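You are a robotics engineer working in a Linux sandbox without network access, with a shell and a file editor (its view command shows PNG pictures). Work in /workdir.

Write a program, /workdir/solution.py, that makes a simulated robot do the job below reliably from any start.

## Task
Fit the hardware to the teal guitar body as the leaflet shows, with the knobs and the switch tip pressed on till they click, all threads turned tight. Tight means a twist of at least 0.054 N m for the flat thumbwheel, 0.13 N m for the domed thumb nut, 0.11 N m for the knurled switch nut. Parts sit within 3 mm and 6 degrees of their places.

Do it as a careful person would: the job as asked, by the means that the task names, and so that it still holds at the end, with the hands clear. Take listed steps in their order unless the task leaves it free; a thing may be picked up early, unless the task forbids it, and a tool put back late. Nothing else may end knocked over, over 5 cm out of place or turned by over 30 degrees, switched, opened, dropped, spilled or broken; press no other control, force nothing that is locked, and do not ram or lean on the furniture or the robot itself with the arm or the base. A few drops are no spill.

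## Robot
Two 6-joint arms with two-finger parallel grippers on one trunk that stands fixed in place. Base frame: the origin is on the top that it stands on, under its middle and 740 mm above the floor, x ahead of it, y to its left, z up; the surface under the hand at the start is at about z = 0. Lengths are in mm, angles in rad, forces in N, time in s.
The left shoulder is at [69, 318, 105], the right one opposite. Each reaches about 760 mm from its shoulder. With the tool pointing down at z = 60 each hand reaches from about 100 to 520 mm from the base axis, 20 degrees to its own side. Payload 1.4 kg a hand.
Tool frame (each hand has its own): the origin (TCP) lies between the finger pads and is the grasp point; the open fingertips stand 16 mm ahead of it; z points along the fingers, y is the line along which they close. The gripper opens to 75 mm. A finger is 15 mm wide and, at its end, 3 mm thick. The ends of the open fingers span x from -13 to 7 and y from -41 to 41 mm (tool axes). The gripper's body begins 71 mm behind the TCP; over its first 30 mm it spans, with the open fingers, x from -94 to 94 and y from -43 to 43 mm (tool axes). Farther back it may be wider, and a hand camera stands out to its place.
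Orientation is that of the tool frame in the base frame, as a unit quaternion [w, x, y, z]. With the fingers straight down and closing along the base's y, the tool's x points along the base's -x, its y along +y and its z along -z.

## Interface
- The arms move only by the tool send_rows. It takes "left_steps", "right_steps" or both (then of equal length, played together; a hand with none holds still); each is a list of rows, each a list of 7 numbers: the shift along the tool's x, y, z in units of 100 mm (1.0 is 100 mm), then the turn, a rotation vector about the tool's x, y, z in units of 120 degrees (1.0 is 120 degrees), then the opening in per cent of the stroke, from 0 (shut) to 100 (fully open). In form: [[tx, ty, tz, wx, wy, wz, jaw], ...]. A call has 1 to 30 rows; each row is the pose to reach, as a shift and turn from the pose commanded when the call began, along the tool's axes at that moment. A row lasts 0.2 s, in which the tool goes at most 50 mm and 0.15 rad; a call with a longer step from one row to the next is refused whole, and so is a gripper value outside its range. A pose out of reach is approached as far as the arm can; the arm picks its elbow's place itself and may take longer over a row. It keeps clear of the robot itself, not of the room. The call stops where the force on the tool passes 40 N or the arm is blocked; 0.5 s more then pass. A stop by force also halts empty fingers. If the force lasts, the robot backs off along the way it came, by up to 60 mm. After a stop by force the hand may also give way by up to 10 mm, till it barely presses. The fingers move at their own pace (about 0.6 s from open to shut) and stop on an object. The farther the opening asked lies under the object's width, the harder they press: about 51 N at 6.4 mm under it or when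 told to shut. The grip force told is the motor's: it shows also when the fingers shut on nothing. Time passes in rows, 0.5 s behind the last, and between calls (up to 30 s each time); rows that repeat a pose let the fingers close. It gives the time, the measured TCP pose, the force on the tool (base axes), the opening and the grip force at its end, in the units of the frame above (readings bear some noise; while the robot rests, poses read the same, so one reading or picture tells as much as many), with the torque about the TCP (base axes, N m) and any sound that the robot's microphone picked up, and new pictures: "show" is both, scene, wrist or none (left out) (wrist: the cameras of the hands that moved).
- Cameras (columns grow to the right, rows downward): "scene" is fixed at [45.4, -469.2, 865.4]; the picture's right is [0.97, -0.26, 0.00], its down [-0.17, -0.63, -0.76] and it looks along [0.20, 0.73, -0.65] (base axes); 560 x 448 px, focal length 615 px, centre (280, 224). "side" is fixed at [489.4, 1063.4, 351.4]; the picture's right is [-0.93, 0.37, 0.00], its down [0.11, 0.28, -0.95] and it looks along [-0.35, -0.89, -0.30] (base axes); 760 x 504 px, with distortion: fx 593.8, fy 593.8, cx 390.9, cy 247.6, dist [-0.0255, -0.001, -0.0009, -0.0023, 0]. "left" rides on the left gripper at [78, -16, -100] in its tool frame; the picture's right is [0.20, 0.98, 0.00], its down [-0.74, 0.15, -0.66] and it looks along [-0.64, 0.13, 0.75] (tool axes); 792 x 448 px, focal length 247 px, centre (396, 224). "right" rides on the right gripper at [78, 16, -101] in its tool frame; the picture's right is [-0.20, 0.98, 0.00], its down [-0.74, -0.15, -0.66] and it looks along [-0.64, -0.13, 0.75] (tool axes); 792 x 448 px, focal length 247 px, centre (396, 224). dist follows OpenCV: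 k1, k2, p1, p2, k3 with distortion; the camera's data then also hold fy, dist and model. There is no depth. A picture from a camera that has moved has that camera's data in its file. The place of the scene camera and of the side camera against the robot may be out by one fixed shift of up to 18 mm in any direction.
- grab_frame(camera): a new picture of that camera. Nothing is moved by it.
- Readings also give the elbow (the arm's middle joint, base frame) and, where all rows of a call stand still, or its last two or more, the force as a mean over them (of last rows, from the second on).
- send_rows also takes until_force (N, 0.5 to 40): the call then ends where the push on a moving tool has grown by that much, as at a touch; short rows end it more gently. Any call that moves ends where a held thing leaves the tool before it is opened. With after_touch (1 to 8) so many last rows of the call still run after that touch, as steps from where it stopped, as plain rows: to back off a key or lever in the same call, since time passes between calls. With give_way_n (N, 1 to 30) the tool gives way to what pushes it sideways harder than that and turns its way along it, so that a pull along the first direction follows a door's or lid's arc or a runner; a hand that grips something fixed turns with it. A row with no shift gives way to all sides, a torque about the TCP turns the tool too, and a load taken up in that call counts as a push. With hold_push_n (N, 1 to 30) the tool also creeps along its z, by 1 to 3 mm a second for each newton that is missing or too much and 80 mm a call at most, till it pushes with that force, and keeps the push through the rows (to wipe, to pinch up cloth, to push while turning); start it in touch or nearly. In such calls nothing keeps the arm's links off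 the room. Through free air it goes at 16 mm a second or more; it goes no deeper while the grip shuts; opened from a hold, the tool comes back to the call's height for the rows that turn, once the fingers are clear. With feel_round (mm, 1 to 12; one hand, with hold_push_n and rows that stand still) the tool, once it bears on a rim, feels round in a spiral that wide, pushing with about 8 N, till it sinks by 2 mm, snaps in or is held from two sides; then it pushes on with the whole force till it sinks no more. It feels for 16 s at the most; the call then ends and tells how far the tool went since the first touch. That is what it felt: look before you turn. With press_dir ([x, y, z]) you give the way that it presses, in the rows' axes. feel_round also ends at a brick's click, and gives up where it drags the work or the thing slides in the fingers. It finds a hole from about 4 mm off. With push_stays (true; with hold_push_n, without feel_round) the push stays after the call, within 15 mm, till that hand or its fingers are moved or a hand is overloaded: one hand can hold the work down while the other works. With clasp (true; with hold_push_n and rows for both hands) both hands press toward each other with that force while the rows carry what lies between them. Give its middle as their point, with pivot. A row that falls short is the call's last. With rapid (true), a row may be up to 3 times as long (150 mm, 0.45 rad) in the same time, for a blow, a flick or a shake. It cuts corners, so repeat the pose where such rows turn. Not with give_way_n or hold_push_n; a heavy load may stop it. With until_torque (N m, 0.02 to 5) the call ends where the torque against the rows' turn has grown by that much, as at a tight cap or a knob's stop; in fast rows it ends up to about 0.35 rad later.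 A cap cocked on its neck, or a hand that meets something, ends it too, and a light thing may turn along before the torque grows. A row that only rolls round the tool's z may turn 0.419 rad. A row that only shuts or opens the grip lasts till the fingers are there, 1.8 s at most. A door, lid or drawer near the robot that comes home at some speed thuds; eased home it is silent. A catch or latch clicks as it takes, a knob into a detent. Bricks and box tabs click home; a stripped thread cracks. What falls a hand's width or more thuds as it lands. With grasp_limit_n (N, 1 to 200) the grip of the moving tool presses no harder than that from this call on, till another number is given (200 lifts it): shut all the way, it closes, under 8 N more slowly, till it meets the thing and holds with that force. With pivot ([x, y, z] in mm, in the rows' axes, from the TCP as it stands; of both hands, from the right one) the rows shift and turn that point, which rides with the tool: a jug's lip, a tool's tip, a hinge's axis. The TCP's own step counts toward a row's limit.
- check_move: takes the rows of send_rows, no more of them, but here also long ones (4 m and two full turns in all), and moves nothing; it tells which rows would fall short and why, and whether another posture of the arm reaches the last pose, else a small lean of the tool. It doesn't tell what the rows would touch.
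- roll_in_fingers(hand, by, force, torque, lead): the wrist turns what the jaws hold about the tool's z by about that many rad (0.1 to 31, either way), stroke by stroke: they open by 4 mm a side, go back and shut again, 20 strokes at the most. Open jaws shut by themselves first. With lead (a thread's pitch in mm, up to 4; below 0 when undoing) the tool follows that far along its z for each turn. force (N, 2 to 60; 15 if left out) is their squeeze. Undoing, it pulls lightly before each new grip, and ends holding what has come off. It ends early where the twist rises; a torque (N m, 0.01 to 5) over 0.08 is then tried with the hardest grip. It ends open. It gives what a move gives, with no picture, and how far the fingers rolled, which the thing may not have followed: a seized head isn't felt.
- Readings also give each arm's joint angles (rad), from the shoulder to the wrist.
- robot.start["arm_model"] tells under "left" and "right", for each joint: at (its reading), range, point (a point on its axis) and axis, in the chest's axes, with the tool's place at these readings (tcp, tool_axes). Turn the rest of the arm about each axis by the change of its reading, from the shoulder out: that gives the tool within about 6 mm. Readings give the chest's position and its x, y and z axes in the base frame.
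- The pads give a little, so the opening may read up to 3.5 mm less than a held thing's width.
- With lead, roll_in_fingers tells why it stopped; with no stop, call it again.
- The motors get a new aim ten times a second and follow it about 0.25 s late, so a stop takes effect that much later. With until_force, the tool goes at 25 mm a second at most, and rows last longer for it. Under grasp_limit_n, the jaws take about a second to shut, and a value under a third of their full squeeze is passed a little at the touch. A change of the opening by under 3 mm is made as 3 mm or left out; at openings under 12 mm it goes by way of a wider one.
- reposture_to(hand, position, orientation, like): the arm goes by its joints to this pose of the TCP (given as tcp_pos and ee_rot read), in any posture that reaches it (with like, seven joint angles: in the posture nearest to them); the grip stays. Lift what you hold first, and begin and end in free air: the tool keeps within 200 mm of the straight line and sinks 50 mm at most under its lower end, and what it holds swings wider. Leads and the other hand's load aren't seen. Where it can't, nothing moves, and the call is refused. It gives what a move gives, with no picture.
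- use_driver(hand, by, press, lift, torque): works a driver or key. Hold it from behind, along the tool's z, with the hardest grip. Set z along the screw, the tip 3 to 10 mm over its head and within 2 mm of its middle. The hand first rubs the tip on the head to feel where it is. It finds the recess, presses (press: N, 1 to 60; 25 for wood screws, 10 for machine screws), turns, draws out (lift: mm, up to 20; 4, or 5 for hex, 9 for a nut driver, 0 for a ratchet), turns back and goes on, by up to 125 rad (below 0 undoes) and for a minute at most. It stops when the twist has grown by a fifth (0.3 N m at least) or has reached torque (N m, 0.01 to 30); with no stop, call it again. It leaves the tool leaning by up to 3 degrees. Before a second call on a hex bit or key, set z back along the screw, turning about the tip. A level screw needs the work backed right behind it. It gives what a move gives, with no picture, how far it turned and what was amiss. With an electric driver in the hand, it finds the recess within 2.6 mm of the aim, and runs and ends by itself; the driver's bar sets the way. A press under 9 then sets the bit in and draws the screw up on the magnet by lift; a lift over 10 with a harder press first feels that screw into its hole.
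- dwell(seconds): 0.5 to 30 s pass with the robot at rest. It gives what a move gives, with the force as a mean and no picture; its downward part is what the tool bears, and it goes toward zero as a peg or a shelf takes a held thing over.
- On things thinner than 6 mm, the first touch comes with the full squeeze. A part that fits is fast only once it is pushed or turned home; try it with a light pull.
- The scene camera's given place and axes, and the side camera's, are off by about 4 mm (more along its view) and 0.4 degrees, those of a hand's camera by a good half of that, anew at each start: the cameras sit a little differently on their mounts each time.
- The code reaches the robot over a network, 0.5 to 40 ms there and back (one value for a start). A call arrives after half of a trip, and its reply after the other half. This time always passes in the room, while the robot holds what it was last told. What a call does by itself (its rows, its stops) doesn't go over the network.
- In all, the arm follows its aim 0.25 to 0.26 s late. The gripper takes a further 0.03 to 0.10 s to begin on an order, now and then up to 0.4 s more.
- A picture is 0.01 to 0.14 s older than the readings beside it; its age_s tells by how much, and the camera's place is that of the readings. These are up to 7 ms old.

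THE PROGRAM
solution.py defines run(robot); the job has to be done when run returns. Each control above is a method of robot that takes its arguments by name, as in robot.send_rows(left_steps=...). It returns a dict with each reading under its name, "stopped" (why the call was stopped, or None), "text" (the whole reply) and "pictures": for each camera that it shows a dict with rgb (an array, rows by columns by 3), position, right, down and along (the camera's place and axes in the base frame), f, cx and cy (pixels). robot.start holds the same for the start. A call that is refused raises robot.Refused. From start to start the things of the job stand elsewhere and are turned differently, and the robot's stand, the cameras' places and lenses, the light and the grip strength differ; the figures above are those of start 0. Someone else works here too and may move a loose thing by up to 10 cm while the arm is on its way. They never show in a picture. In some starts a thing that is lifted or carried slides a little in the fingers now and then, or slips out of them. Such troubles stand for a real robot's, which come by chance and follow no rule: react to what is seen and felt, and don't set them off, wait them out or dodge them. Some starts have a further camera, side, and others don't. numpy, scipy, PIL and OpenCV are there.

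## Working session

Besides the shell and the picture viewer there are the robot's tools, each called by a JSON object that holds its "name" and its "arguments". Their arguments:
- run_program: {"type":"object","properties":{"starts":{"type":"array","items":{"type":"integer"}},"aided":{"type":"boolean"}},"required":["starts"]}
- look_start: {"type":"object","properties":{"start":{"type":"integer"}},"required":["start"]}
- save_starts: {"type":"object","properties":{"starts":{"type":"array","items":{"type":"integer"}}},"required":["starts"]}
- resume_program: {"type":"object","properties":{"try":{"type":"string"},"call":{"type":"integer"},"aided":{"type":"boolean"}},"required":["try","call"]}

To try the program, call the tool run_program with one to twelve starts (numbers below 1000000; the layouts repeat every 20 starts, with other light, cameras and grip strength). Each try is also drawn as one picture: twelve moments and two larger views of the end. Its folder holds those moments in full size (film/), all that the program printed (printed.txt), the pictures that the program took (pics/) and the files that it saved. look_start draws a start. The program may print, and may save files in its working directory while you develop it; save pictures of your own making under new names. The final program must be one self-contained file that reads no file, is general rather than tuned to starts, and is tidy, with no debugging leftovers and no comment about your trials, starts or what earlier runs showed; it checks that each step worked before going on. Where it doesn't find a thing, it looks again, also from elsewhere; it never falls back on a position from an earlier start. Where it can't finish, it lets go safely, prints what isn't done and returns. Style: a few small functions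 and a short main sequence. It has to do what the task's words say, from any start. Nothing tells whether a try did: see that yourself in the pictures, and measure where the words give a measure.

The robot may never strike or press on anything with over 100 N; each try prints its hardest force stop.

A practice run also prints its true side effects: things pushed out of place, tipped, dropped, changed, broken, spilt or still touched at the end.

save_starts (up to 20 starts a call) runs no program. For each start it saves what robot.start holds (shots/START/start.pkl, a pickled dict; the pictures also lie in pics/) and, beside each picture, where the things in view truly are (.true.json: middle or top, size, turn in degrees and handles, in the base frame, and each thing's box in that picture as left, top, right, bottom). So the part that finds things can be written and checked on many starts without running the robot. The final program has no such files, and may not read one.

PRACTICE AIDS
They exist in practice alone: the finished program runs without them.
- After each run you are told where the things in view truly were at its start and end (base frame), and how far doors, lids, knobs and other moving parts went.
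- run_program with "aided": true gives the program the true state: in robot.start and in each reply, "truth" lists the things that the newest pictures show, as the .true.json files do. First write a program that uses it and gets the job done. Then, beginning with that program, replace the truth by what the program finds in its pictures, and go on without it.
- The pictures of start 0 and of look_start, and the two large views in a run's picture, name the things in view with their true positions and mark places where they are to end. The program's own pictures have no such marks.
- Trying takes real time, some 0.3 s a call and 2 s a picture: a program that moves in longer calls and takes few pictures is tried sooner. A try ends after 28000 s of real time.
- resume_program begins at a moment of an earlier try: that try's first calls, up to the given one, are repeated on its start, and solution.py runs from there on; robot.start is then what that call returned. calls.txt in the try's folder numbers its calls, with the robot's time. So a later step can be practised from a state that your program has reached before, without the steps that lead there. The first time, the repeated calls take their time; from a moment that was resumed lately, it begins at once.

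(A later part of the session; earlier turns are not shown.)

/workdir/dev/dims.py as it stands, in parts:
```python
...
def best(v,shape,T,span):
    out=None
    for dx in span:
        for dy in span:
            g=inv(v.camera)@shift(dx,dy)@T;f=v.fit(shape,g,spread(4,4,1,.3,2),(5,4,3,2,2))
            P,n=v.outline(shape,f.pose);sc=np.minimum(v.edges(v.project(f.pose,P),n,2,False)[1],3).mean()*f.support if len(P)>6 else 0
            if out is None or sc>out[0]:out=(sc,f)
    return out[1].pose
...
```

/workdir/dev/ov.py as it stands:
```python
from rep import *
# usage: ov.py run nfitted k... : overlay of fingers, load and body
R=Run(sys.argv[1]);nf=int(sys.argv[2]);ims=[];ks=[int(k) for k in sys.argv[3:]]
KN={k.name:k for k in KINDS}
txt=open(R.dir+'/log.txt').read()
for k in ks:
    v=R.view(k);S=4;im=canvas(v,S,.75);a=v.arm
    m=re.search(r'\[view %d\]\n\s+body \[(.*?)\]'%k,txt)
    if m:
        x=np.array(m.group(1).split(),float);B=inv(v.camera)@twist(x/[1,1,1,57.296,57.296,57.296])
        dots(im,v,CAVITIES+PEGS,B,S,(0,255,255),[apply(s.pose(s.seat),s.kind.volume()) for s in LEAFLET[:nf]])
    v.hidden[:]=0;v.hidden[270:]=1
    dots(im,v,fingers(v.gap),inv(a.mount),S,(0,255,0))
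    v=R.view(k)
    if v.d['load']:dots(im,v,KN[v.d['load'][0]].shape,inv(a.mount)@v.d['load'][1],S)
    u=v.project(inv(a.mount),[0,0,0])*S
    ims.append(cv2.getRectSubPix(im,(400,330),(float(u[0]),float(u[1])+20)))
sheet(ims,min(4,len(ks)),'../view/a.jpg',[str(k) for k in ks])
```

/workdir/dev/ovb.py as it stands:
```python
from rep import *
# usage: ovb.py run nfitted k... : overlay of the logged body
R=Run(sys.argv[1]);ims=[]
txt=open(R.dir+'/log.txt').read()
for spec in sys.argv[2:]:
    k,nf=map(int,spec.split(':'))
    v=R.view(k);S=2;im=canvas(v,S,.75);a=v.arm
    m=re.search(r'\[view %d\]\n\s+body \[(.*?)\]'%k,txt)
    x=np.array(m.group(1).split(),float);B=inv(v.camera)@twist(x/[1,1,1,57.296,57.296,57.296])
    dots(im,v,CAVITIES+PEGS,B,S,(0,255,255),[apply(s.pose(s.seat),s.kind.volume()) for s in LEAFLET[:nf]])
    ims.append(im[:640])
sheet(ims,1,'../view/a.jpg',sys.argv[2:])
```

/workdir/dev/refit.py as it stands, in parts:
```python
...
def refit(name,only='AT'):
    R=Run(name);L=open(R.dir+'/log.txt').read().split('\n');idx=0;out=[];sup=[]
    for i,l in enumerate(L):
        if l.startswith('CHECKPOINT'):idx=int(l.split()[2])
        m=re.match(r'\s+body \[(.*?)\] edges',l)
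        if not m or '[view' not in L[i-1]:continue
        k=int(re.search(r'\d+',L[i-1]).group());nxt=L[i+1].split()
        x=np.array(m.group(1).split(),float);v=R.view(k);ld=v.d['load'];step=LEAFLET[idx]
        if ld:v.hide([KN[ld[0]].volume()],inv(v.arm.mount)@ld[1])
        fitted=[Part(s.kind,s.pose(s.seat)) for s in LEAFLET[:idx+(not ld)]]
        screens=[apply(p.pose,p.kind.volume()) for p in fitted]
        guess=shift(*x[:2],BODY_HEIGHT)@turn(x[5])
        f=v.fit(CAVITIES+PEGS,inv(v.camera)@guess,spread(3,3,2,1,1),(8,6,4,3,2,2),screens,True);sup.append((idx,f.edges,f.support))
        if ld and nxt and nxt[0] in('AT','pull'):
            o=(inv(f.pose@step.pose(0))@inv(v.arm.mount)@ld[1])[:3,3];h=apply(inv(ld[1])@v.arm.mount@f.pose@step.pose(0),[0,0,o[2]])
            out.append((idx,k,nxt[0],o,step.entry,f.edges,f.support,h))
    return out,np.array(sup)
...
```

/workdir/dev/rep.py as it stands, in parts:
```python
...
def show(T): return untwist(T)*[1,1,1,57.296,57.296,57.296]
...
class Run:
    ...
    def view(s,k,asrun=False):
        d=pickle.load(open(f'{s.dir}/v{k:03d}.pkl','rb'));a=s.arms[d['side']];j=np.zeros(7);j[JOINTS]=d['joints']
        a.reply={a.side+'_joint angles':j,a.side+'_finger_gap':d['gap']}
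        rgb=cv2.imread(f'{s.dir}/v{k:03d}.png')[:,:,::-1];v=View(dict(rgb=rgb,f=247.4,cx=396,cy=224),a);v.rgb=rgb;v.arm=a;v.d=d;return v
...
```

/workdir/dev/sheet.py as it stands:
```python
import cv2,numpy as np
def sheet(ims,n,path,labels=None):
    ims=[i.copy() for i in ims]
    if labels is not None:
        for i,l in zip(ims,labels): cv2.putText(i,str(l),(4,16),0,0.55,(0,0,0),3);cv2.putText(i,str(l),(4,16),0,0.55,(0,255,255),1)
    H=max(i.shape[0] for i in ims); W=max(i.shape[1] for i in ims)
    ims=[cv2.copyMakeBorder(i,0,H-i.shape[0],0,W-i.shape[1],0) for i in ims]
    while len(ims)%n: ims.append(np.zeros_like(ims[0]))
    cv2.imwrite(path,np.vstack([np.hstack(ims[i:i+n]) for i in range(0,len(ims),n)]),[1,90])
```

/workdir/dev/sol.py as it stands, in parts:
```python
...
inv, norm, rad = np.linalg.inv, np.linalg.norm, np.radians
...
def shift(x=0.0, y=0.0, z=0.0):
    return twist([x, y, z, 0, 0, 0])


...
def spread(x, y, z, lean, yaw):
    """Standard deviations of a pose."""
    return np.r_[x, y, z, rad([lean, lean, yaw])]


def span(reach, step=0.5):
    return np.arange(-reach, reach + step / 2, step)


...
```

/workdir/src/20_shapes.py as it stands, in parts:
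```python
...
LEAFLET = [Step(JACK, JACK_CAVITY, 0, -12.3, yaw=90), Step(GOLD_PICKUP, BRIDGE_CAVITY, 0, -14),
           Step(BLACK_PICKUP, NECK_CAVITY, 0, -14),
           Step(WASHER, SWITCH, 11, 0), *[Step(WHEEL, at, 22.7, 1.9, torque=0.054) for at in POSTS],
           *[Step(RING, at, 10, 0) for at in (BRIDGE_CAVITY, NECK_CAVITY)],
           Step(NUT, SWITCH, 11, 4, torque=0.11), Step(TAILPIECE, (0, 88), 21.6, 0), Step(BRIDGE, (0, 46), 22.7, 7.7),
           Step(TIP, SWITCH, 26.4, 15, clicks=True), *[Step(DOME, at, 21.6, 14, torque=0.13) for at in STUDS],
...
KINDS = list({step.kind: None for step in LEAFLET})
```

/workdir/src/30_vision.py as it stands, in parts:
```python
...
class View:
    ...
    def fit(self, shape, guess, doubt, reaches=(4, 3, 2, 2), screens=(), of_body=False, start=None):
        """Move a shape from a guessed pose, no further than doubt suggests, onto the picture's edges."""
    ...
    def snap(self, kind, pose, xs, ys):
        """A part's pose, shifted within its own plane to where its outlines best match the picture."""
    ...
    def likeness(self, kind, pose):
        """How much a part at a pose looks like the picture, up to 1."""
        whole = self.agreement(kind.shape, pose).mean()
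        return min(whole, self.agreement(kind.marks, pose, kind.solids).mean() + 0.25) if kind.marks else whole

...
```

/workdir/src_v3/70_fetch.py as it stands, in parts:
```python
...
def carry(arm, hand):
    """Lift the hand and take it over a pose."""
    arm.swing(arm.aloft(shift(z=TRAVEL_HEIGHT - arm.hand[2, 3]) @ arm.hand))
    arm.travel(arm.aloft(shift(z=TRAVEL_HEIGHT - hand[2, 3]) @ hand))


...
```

View /workdir/view/a.jpg

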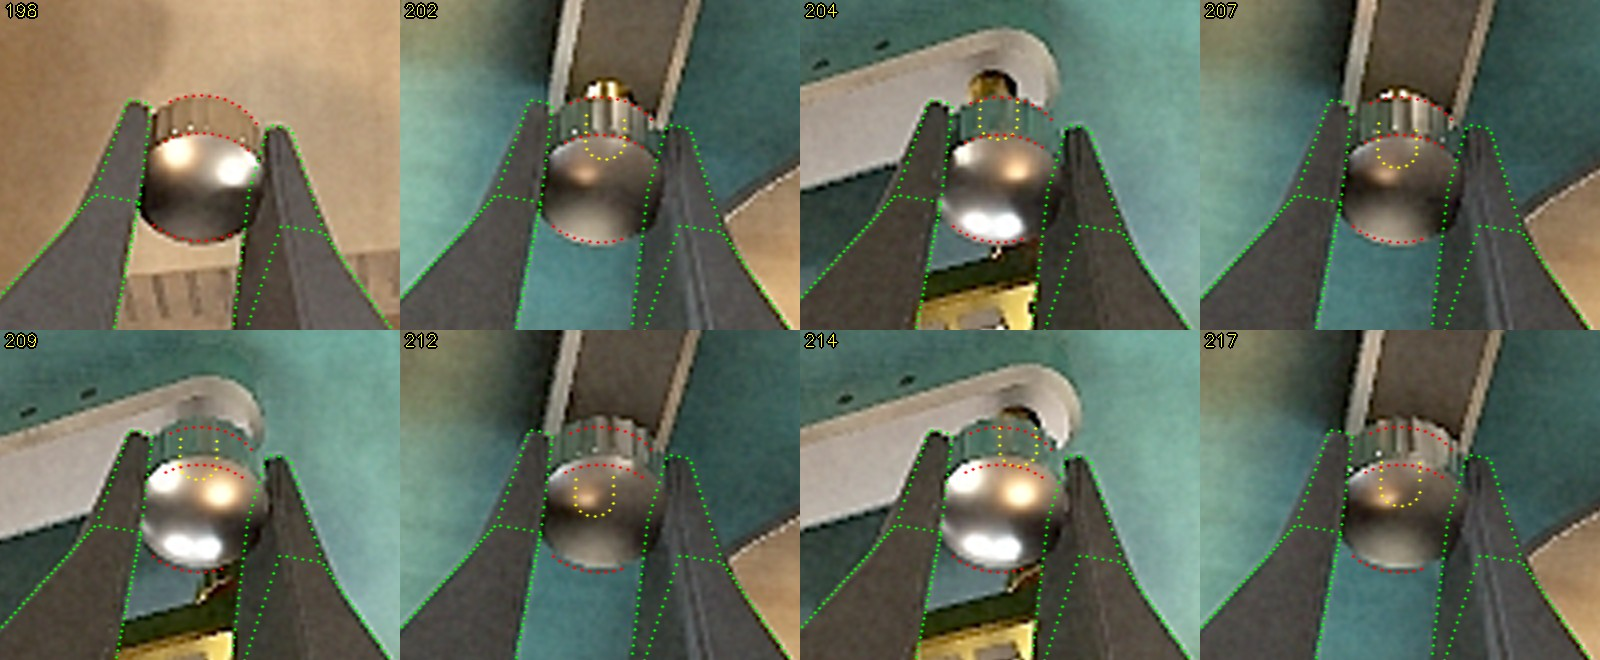

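```bash
cd /workdir/dev && cat > held.py <<'E'
from rep import *
KN={k.name:k for k in KINDS}
for name in sys.argv[1:]:
    R=Run(name);L=open(R.dir+'/log.txt').read().split('\n');idx=0;groups={};last=None
    for i,l in enumerate(L):
        if l.startswith('CHECKPOINT'):idx=int(l.split()[2]);g=(idx,l.split()[1]);first=True
        m=re.match(r'\s+body \[(.*?)\] edges',l)
        if not m or '[view' not in L[i-1]:continue
        k=int(re.search(r'\d+',L[i-1]).group());v=R.view(k);ld=v.d['load']
        if not ld or len(groups.get(g,[]))>=4:continue
        kind=KN[ld[0]];P=inv(v.arm.mount)@ld[1]
        rough=v.snap(kind,P,span(2.5),span(.5))
        f=v.fit(kind.shape,rough,spread(1,.25,.01,.01,.01 if kind.round else 2),(3,2,2));d=show(inv(P)@f.pose)
        groups.setdefault(g,[]).append('%4.1f %4.1f %.2f'%(d[0],d[1],v.likeness(kind,P)))
    for g,o in groups.items():print(g[0],LEAFLET[g[0]].kind.name[:8].ljust(8),' | '.join(o))
E
python3 held.py 025_start43 025_start47
```

```text
0 jack pla -0.1  0.1 0.93 | -0.1 -0.0 0.93 | -0.2 -0.0 0.94 | -0.1 -0.0 0.95
1 gold pic  2.4  0.3 0.39 |  2.2  0.4 0.40 |  2.1  0.4 0.40 |  2.3  0.4 0.42
2 black pi -0.1 -0.0 0.84 | -0.0 -0.0 0.85 | -0.1  0.0 0.85 | -0.2 -0.0 0.82
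3 washer   -0.0  0.1 0.92 | -0.0  0.1 0.96 | -0.0  0.0 0.97 | -0.1  0.1 0.88
4 thumbwhe  0.1 -0.4 0.64 |  0.0  0.3 0.69 |  0.0  0.3 0.66 | -0.0 -0.0 0.71
5 thumbwhe -0.1 -0.4 0.78 | -0.1  0.3 0.78 | -0.1  0.3 0.81 |  0.0 -0.1 0.71
6 ring      0.0 -0.0 0.91 |  0.0 -0.0 0.90 |  0.0 -0.1 0.88 |  0.0 -0.1 0.93
7 ring     -0.0 -0.0 0.91 |  0.0 -0.1 0.91 |  0.0 -0.1 0.93 |  0.0 -0.0 0.96
8 switch n -0.0 -0.1 0.96 |  0.0 -0.1 0.91 | -0.1 -0.1 0.91 |  0.2 -0.1 0.70
9 tailpiec -0.1 -0.0 0.92 | -0.1  0.0 0.93 | -0.1 -0.0 0.91 | -0.2 -0.0 0.94
10 bridge    0.1  0.1 0.89 |  0.0 -0.0 0.83 |  0.1  0.0 0.79 |  0.1 -0.0 0.89
11 switch t -0.1  0.0 0.90 |  0.0  0.0 0.60 | -0.1  0.0 0.85 | -0.1 -0.0 0.92
12 domed nu -0.1 -0.0 0.78 | -0.1 -0.0 0.81 | -0.0 -0.0 0.85 | -0.1 -0.0 0.90
13 domed nu  0.2  0.0 0.83 |  0.2  0.0 0.69 |  0.2 -0.0 0.68 |  0.2  0.0 0.61
14 orange k -0.1 -0.0 0.97 | -0.1 -0.0 0.95 | -0.1  0.0 0.97 | -0.1  0.0 0.97
16 black kn  0.0 -0.0 0.90 |  0.0 -0.0 0.82 |  0.0 -0.0 0.89 |  0.0 -0.0 0.90
17 black kn  0.0 -0.0 0.85 |  0.0 -0.0 0.85 |  0.0 -0.0 0.88 |  0.0 -0.0 0.90
0 jack pla  0.1  0.2 0.92 | -0.1  0.1 0.94 | -0.1  0.0 0.94 | -0.1  0.0 0.94
1 gold pic  0.2  0.0 0.94 |  0.1  0.1 0.94 |  0.1 -0.0 0.95 |  0.5 -0.0 0.88
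2 black pi -0.5  0.5 0.31 | -0.2  0.5 0.29 | -3.3  0.4 0.32 | -3.1  0.6 0.32
3 washer   -0.0 -0.0 0.93 | -0.0 -0.0 0.93 |  0.0 -0.0 0.92 | -0.0 -0.0 0.87
3 washer   -0.0  0.1 0.94 | -0.0  0.1 0.95 | -0.0  0.1 0.87 | -0.0  0.0 0.86
3 washer   -0.0 -0.0 0.94 | -0.0  0.0 0.92 | -0.0  0.0 0.91 | -0.0  0.0 0.92
4 thumbwhe -0.2  0.4 0.79 | -0.2 -0.0 0.76 | -0.2 -0.0 0.75 | -0.6  0.5 0.74
5 thumbwhe -0.0 -0.4 0.74 | -0.0 -0.4 0.76 | -0.1 -0.4 0.73 | -0.5  0.0 0.67
6 ring     -0.0 -0.1 0.91 |  0.0 -0.1 0.94 |  0.0 -0.2 0.95 |  0.0 -0.1 0.98
7 ring     -0.0 -0.1 0.92 |  0.0 -0.1 0.93 |  0.0 -0.1 0.94 |  0.0 -0.1 0.97
8 switch n  0.0 -0.0 0.94 |  0.0 -0.0 0.89 | -0.0 -0.0 0.90 | -0.9  0.0 0.71
10 bridge    0.1 -0.0 0.87 |  0.1  0.1 0.90 |  0.2  0.1 0.81 |  0.1  0.1 0.81
11 switch t -0.0 -0.0 0.60 | -0.0  0.5 0.93 | -0.0  0.5 0.82 | -0.1  0.5 0.93
12 domed nu -0.0 -0.0 0.80 |  0.0 -0.4 0.74 |  0.0 -0.4 0.72 | -0.3 -0.4 0.72
14 orange k -0.1  0.1 0.95
14 orange k  0.1 -0.0 0.96
16 black kn  0.0  0.0 0.89 | -0.0  0.0 0.84 | -0.0  0.0 0.83 | -0.0  0.0 0.84
17 black kn -0.0  0.0 0.90 | -0.0  0.1 0.81 | -0.0  0.0 0.84
17 black kn -0.1  0.1 0.81 | -0.1  0.1 0.78
17 black kn  0.0  0.0 0.90 |  0.1  0.1 0.84 |  0.1  0.0 0.88
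17 black kn  0.0  0.0 0.90 |  0.0  0.1 0.84 |  0.0  0.0 0.86
17 black kn -0.0  0.0 0.88 |  0.0  0.0 0.78 | -0.0  0.0 0.85
17 black kn  0.0  0.0 0.92 |  0.0  0.0 0.83 | -0.0  0.0 0.91
```

```bash
cd /workdir/dev && sed -i 's/S=4;im/S=2.5;im/' ov.py && python3 ov.py 025_start43 1 35 36 37 40 && cp ../view/a.jpg ../view/b.jpg && python3 ov.py 025_start47 2 62 63 64 67 && python3 -c "
import cv2,numpy as np
cv2.imwrite('../view/a.jpg',np.vstack([cv2.imread('../view/b.jpg'),cv2.imread('../view/a.jpg')]))"; sed -n '56,66p' /tmp/a.txt | cut -c1-120;  sed -n '125,136p' /tmp/b.txt | cut -c1-120
```

```text
CHECKPOINT 82 1 gold pickup 
 arm left 0
v34 spot [249.19 319.81 1.4 0.1 -0.03 100.63] score 0.94 moved [-1.53 -0.98] -0.3797441541595248
 #90 t=116.7 rows l n=5 push3 z=15.7 Fz=4.7 gap=52.1 
v35 part [249.57 319.7 1.34 0. -0. 100.74] like 0.93
 landed True [ 0.22 -0.46]
 #95 t=121.5 rows l n=3 push3 z=30.3 Fz=5.7 gap=37.2 
 raised -14.998646845056175 -14.667292303405011
v36 held [ 0.66 0. -14.67] [ -0.35 -0.16 -14.67 0.11 -0.17 -179.59] like 0.94 sup 0.81
CHECKPOINT 97 1 gold pickup held
 ease 0.1705884415336707 180
CHECKPOINT 203 2 black pickup 
 arm right 0
v61 spot [120.16 62.3 7.17 0.16 -0.31 57.89] score 0.87 moved [-2.4 -1.27] 0.24198833624541294
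 #211 t=232.0 rows r n=5 push3 z=22.9 Fz=3.1 gap=52.3 
v62 part [119.27 62.06 8.42 0. -0. 57.95] like 0.84
 landed True [0.96 1.53]
 #217 t=237.1 rows r n=3 push3 z=37.7 Fz=2.7 gap=37.4 
 raised -14.326141001653049 -14.645562390255346
v63 held [ -1.22 0. -14.65] [ -1.55 -0.11 -14.64 0.07 0.36 0.04] like 0.86 sup 0.77
CHECKPOINT 219 2 black pickup held
 ease 0.3360980536732927 0
v64 body [ 349.34 -133.97 44.02 -0.19 0.08 -0.13] edges 260 sup 0.78
```

View /workdir/view/a.jpg

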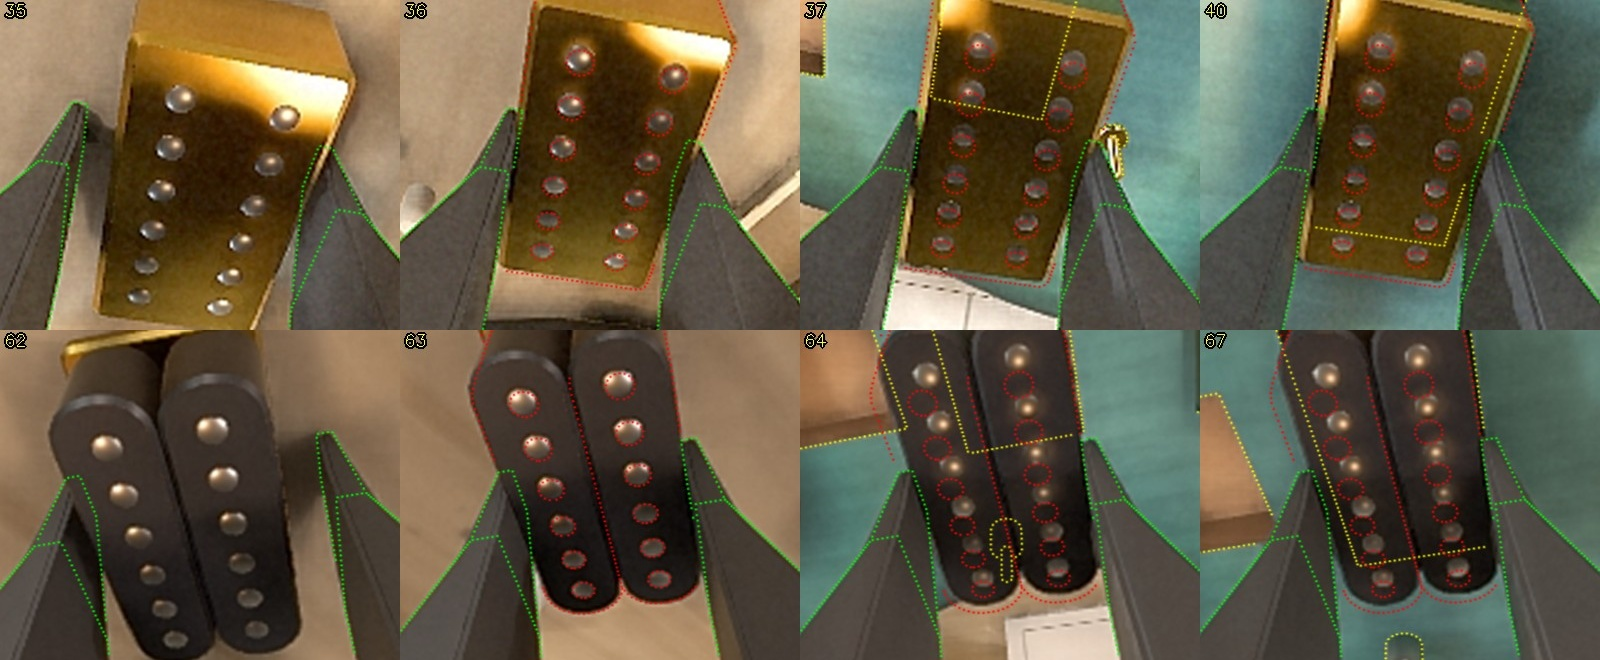

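```bash
cd /workdir/dev && cat > t1.py <<'E'
from rep import *
KN={k.name:k for k in KINDS}
for name,ks in(('025_start43',(36,37,38,39,40)),('025_start47',(63,64,65,66,67))):
    R=Run(name)
    for k in ks:
        v=R.view(k);ld=R.view(ks[1]).d['load'];kind=KN[ld[0]];P=inv(v.arm.mount)@ld[1];best=[]
        for dz in(0,-2,-4,-6):
            f=v.fit(kind.shape,P,np.r_[3,.25,3,rad([.3,3,.5])],(4,3,2,2),start=P@shift(z=dz));best.append((v.likeness(kind,f.pose),show(inv(P)@f.pose)))
        print(k,*max(best,key=lambda b:b[0]),v.gap)
E
python3 t1.py; grep -n -B3 -A12 "CHECKPOINT 97" ../runs/025_start43/log.txt | cut -c1-120;  grep -A8 "CHECKPOINT 219" ../runs/025_start47/log.txt | cut -c1-120; grep -c "left the tool" ../runs/*/log.txt | grep -v ":0"
```

```text
36 0.9393967601121447 [ 0.35  0.06  0.49 -0.02 -0.24 -0.06] 37.2
37 0.9374517141034268 [-0.19  0.04 -2.31 -0.01  2.44 -0.18] 37.2
38 0.9359748342079781 [-0.06  0.03 -2.16 -0.03  2.28 -0.15] 37.2
39 0.9496427116951586 [-0.09  0.04 -2.18 -0.04  2.23 -0.17] 37.2
40 0.8565664500260144 [ 0.45  0.08 -1.68 -0.07  1.92 -0.21] 37.2
63 0.872129871605537 [ 0.69 -0.01 -0.45  0.2  -0.94  0.14] 37.4
64 0.6976145252610808 [ 1.7   0.18 -5.06 -0.18 -3.3  -0.55] 37.4
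65 0.7070218209941205 [ 2.17  0.1  -5.69 -0.14 -3.42 -0.64] 37.4
66 0.7162986021542191 [ 2.07  0.13 -5.46 -0.2  -3.52 -0.57] 37.4
67 0.6286906144331306 [ 0.8   0.46 -4.2  -0.25 -2.96 -1.15] 37.4
152-  #96 t=122.4 rows l n=2  z=60.5 Fz=-2.0 gap=37.2 
153-  [view 36]
154-    held [  0.66   0.   -14.67] [  -0.35   -0.16  -14.67    0.11   -0.17 -179.59] like 0.94 sup 0.81
155:CHECKPOINT 97 1 gold pickup held
156-    ease 0.1705884415336707 180
157-  #98 t=123.5 rows l n=2  z=123.1 Fz=-3.6 gap=37.2 
158-  #99 t=126.1 rows l n=10  z=127.6 Fz=-2.4 gap=37.2 
159-  [view 37]
160-    body [349.51  49.71  43.3    0.09   0.18  -2.49] edges 436 sup 0.81
161-  #101 t=127.0 rows l n=1  z=105.8 Fz=-2.5 gap=37.2 
162-  #102 t=127.9 rows l n=2  z=94.2 Fz=-3.4 gap=37.2 
163-  #103 t=129.2 rows l n=4  z=87.5 Fz=-0.9 gap=37.2 
164-  [view 38]
165-    body [349.67  50.01  43.7    0.11   0.13  -2.47] edges 512 sup 0.79
166-  #105 t=130.6 rows l n=4  z=79.9 Fz=-0.5 gap=37.2 
167-  [view 39]
CHECKPOINT 219 2 black pickup held
    ease 0.3360980536732927 0
  #220 t=239.2 rows r n=2  z=124.4 Fz=1.3 gap=37.4 
  #221 t=241.6 rows r n=9  z=123.6 Fz=-3.0 gap=37.4 
  [view 64]
    body [ 349.34 -133.97   44.02   -0.19    0.08   -0.13] edges 260 sup 0.78
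  #223 t=242.5 rows r n=1  z=104.5 Fz=-0.5 gap=37.4 
  #224 t=243.5 rows r n=2  z=98.7 Fz=-0.7 gap=37.4 
  #225 t=244.8 rows r n=4  z=86.0 Fz=-0.8 gap=37.4 
../runs/015_start0/log.txt:1
```

```bash
cd /workdir
grep -ohE "heard: [a-z ,]+" runs/025*/log.txt runs/022*/log.txt | sort | uniq -c; cd dev; python3 held.py 022_start42 022_start35 2>&1 | awk '{print}' | cut -c1-90 | awk '$5<0.6 || $4<0.6 && $4>0.2'; cat /tmp/a.txt /tmp/b.txt | grep -E "held \[" | sed -E 's/.*held \[ ?//; s/\] \[ ?/ /' | awk '{printf "%.1f ", $4-$1}'; echo;  cat /tmp/a.txt /tmp/b.txt | grep -oE "moved \[.*\]" | tr -d '[]' | awk '{printf "%.0f ", sqrt($2*$2+$3*$3)}'; echo; cat /tmp/a.txt /tmp/b.txt | grep -E "turned" | awk '$2<200{printf "%.0f/%.0f %s; ", $2,$3,$6}'; grep -A1 sits /tmp/a.txt /tmp/b.txt | grep -v "^--" | cut -d: -f2- | sed 's/^.*txt-//' | paste - - | python3 -c "
import sys,re
for l in sys.stdin:
    x=[float(t) for t in re.findall(r'-?\d+\.?\d*',l)];n=len(x)//2;b=max(zip(x[:n],x[n:]));print('%.2f@%.1f'%b,end=' ')"
```

```text
     10 heard: snap
      6 heard: thud
14 orange k -0.0  0.0 0.96 | -0.0  0.0 0.95 | -0.1  0.0 0.97 | -0.1  0.0 0.96
16 black kn  0.0  0.1 0.87 | -0.0  0.1 0.89 | -0.0  0.0 0.90 |  0.1  0.1 0.89
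12 domed nu  0.3  0.5 0.21 |  0.7  0.5 0.32 |  0.6  0.5 0.26 |  0.2  0.5 0.51
8 switch n  0.0  0.0 0.90 | -0.1  0.4 0.85 | -0.0  0.0 0.88 |  0.9  0.1 0.77
14 orange k -0.2 -0.4 0.89 | -0.1 -0.4 0.90 |  0.1 -0.5 0.91 | -0.1 -0.4 0.93
16 black kn  0.1  0.1 0.85 |  0.1  0.1 0.80 |  0.1  0.1 0.83 |  0.1  0.1 0.89
12 domed nu -0.2 -0.6 0.84 | -0.3 -0.6 0.77 | -0.3 -0.6 0.77 | -0.2 -0.1 0.76
8 switch n -0.1 -0.0 0.89 | -0.1  0.0 0.89 |  0.0  0.0 0.92 |  0.0  0.3 0.84
-0.1 -1.0 -0.4 -0.3 0.3 0.1 0.5 0.3 0.1 0.3 0.0 0.2 -0.1 0.7 -0.1 0.3 0.2 -0.1 0.7 -0.2 0.3 0.8 0.6 0.3 -0.1 -1.3 -1.0 -1.6 -0.3 -0.1 0.3 0.7 0.3 0.8 0.5 0.3 0.5 0.1 0.2 0.3 0.2 0.1 0.3 0.2 -0.2 0.1 0.3 -0.0 0.2 -0.0 -0.1 0.4 0.0 -0.3 -0.1 0.1 -0.0 
1 2 1 6 1 5 1 2 1 1 3 1 6 2 1 1 0 4 2 2 3 1 0 4 0 2 4 2 3 3 1 2 1 0 3 3 3 1 3 2 2 3 1 7 2 1 2 1 3 2 3 2 3 1 0 1 1 1 0 
188/1080 -0.03]; 8/1088 -0.07]; 190/1081 -0.04]; 8/1089 -0.06]; 37/2041 -0.08]; 6/2047 -0.09]; 88/88 0.07]; 3/91 -0.05]; 190/190 0.06]; 191/381 0.05]; 191/572 0.04]; 191/762 0.05]; 190/953 0.06]; 123/1076 0.03]; 4/1080 -0.08]; 197/1090 -0.06]; 11/1101 -0.02]; 42/2049 -0.1]; 11/2060 -0.11]; 39/2042 -0.11]; 15/2057 -0.11]; 38/38 0.0]; 7/45 -0.14]; 35/35 -0.01]; 8/42 -0.1]; 34/34 0.07]; 7/41 -0.11]; 18/18 -0.09]; 0.95@-13.5 0.94@-12.3 0.87@-12.2 0.83@-0.2 0.79@2.2 0.77@2.2 0.90@0.4 0.97@0.8 0.89@4.4 0.84@1.7 0.85@8.3 0.90@15.5 0.74@13.4 0.98@1.1 0.89@2.1 0.89@1.3 0.97@-11.4 0.95@-12.8 0.88@-12.3 0.85@0.0 0.84@2.8 0.75@2.8 0.97@0.9 0.91@0.2 0.90@3.8 0.82@7.7 0.94@15.2 0.86@17.1 0.85@2.8 
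```

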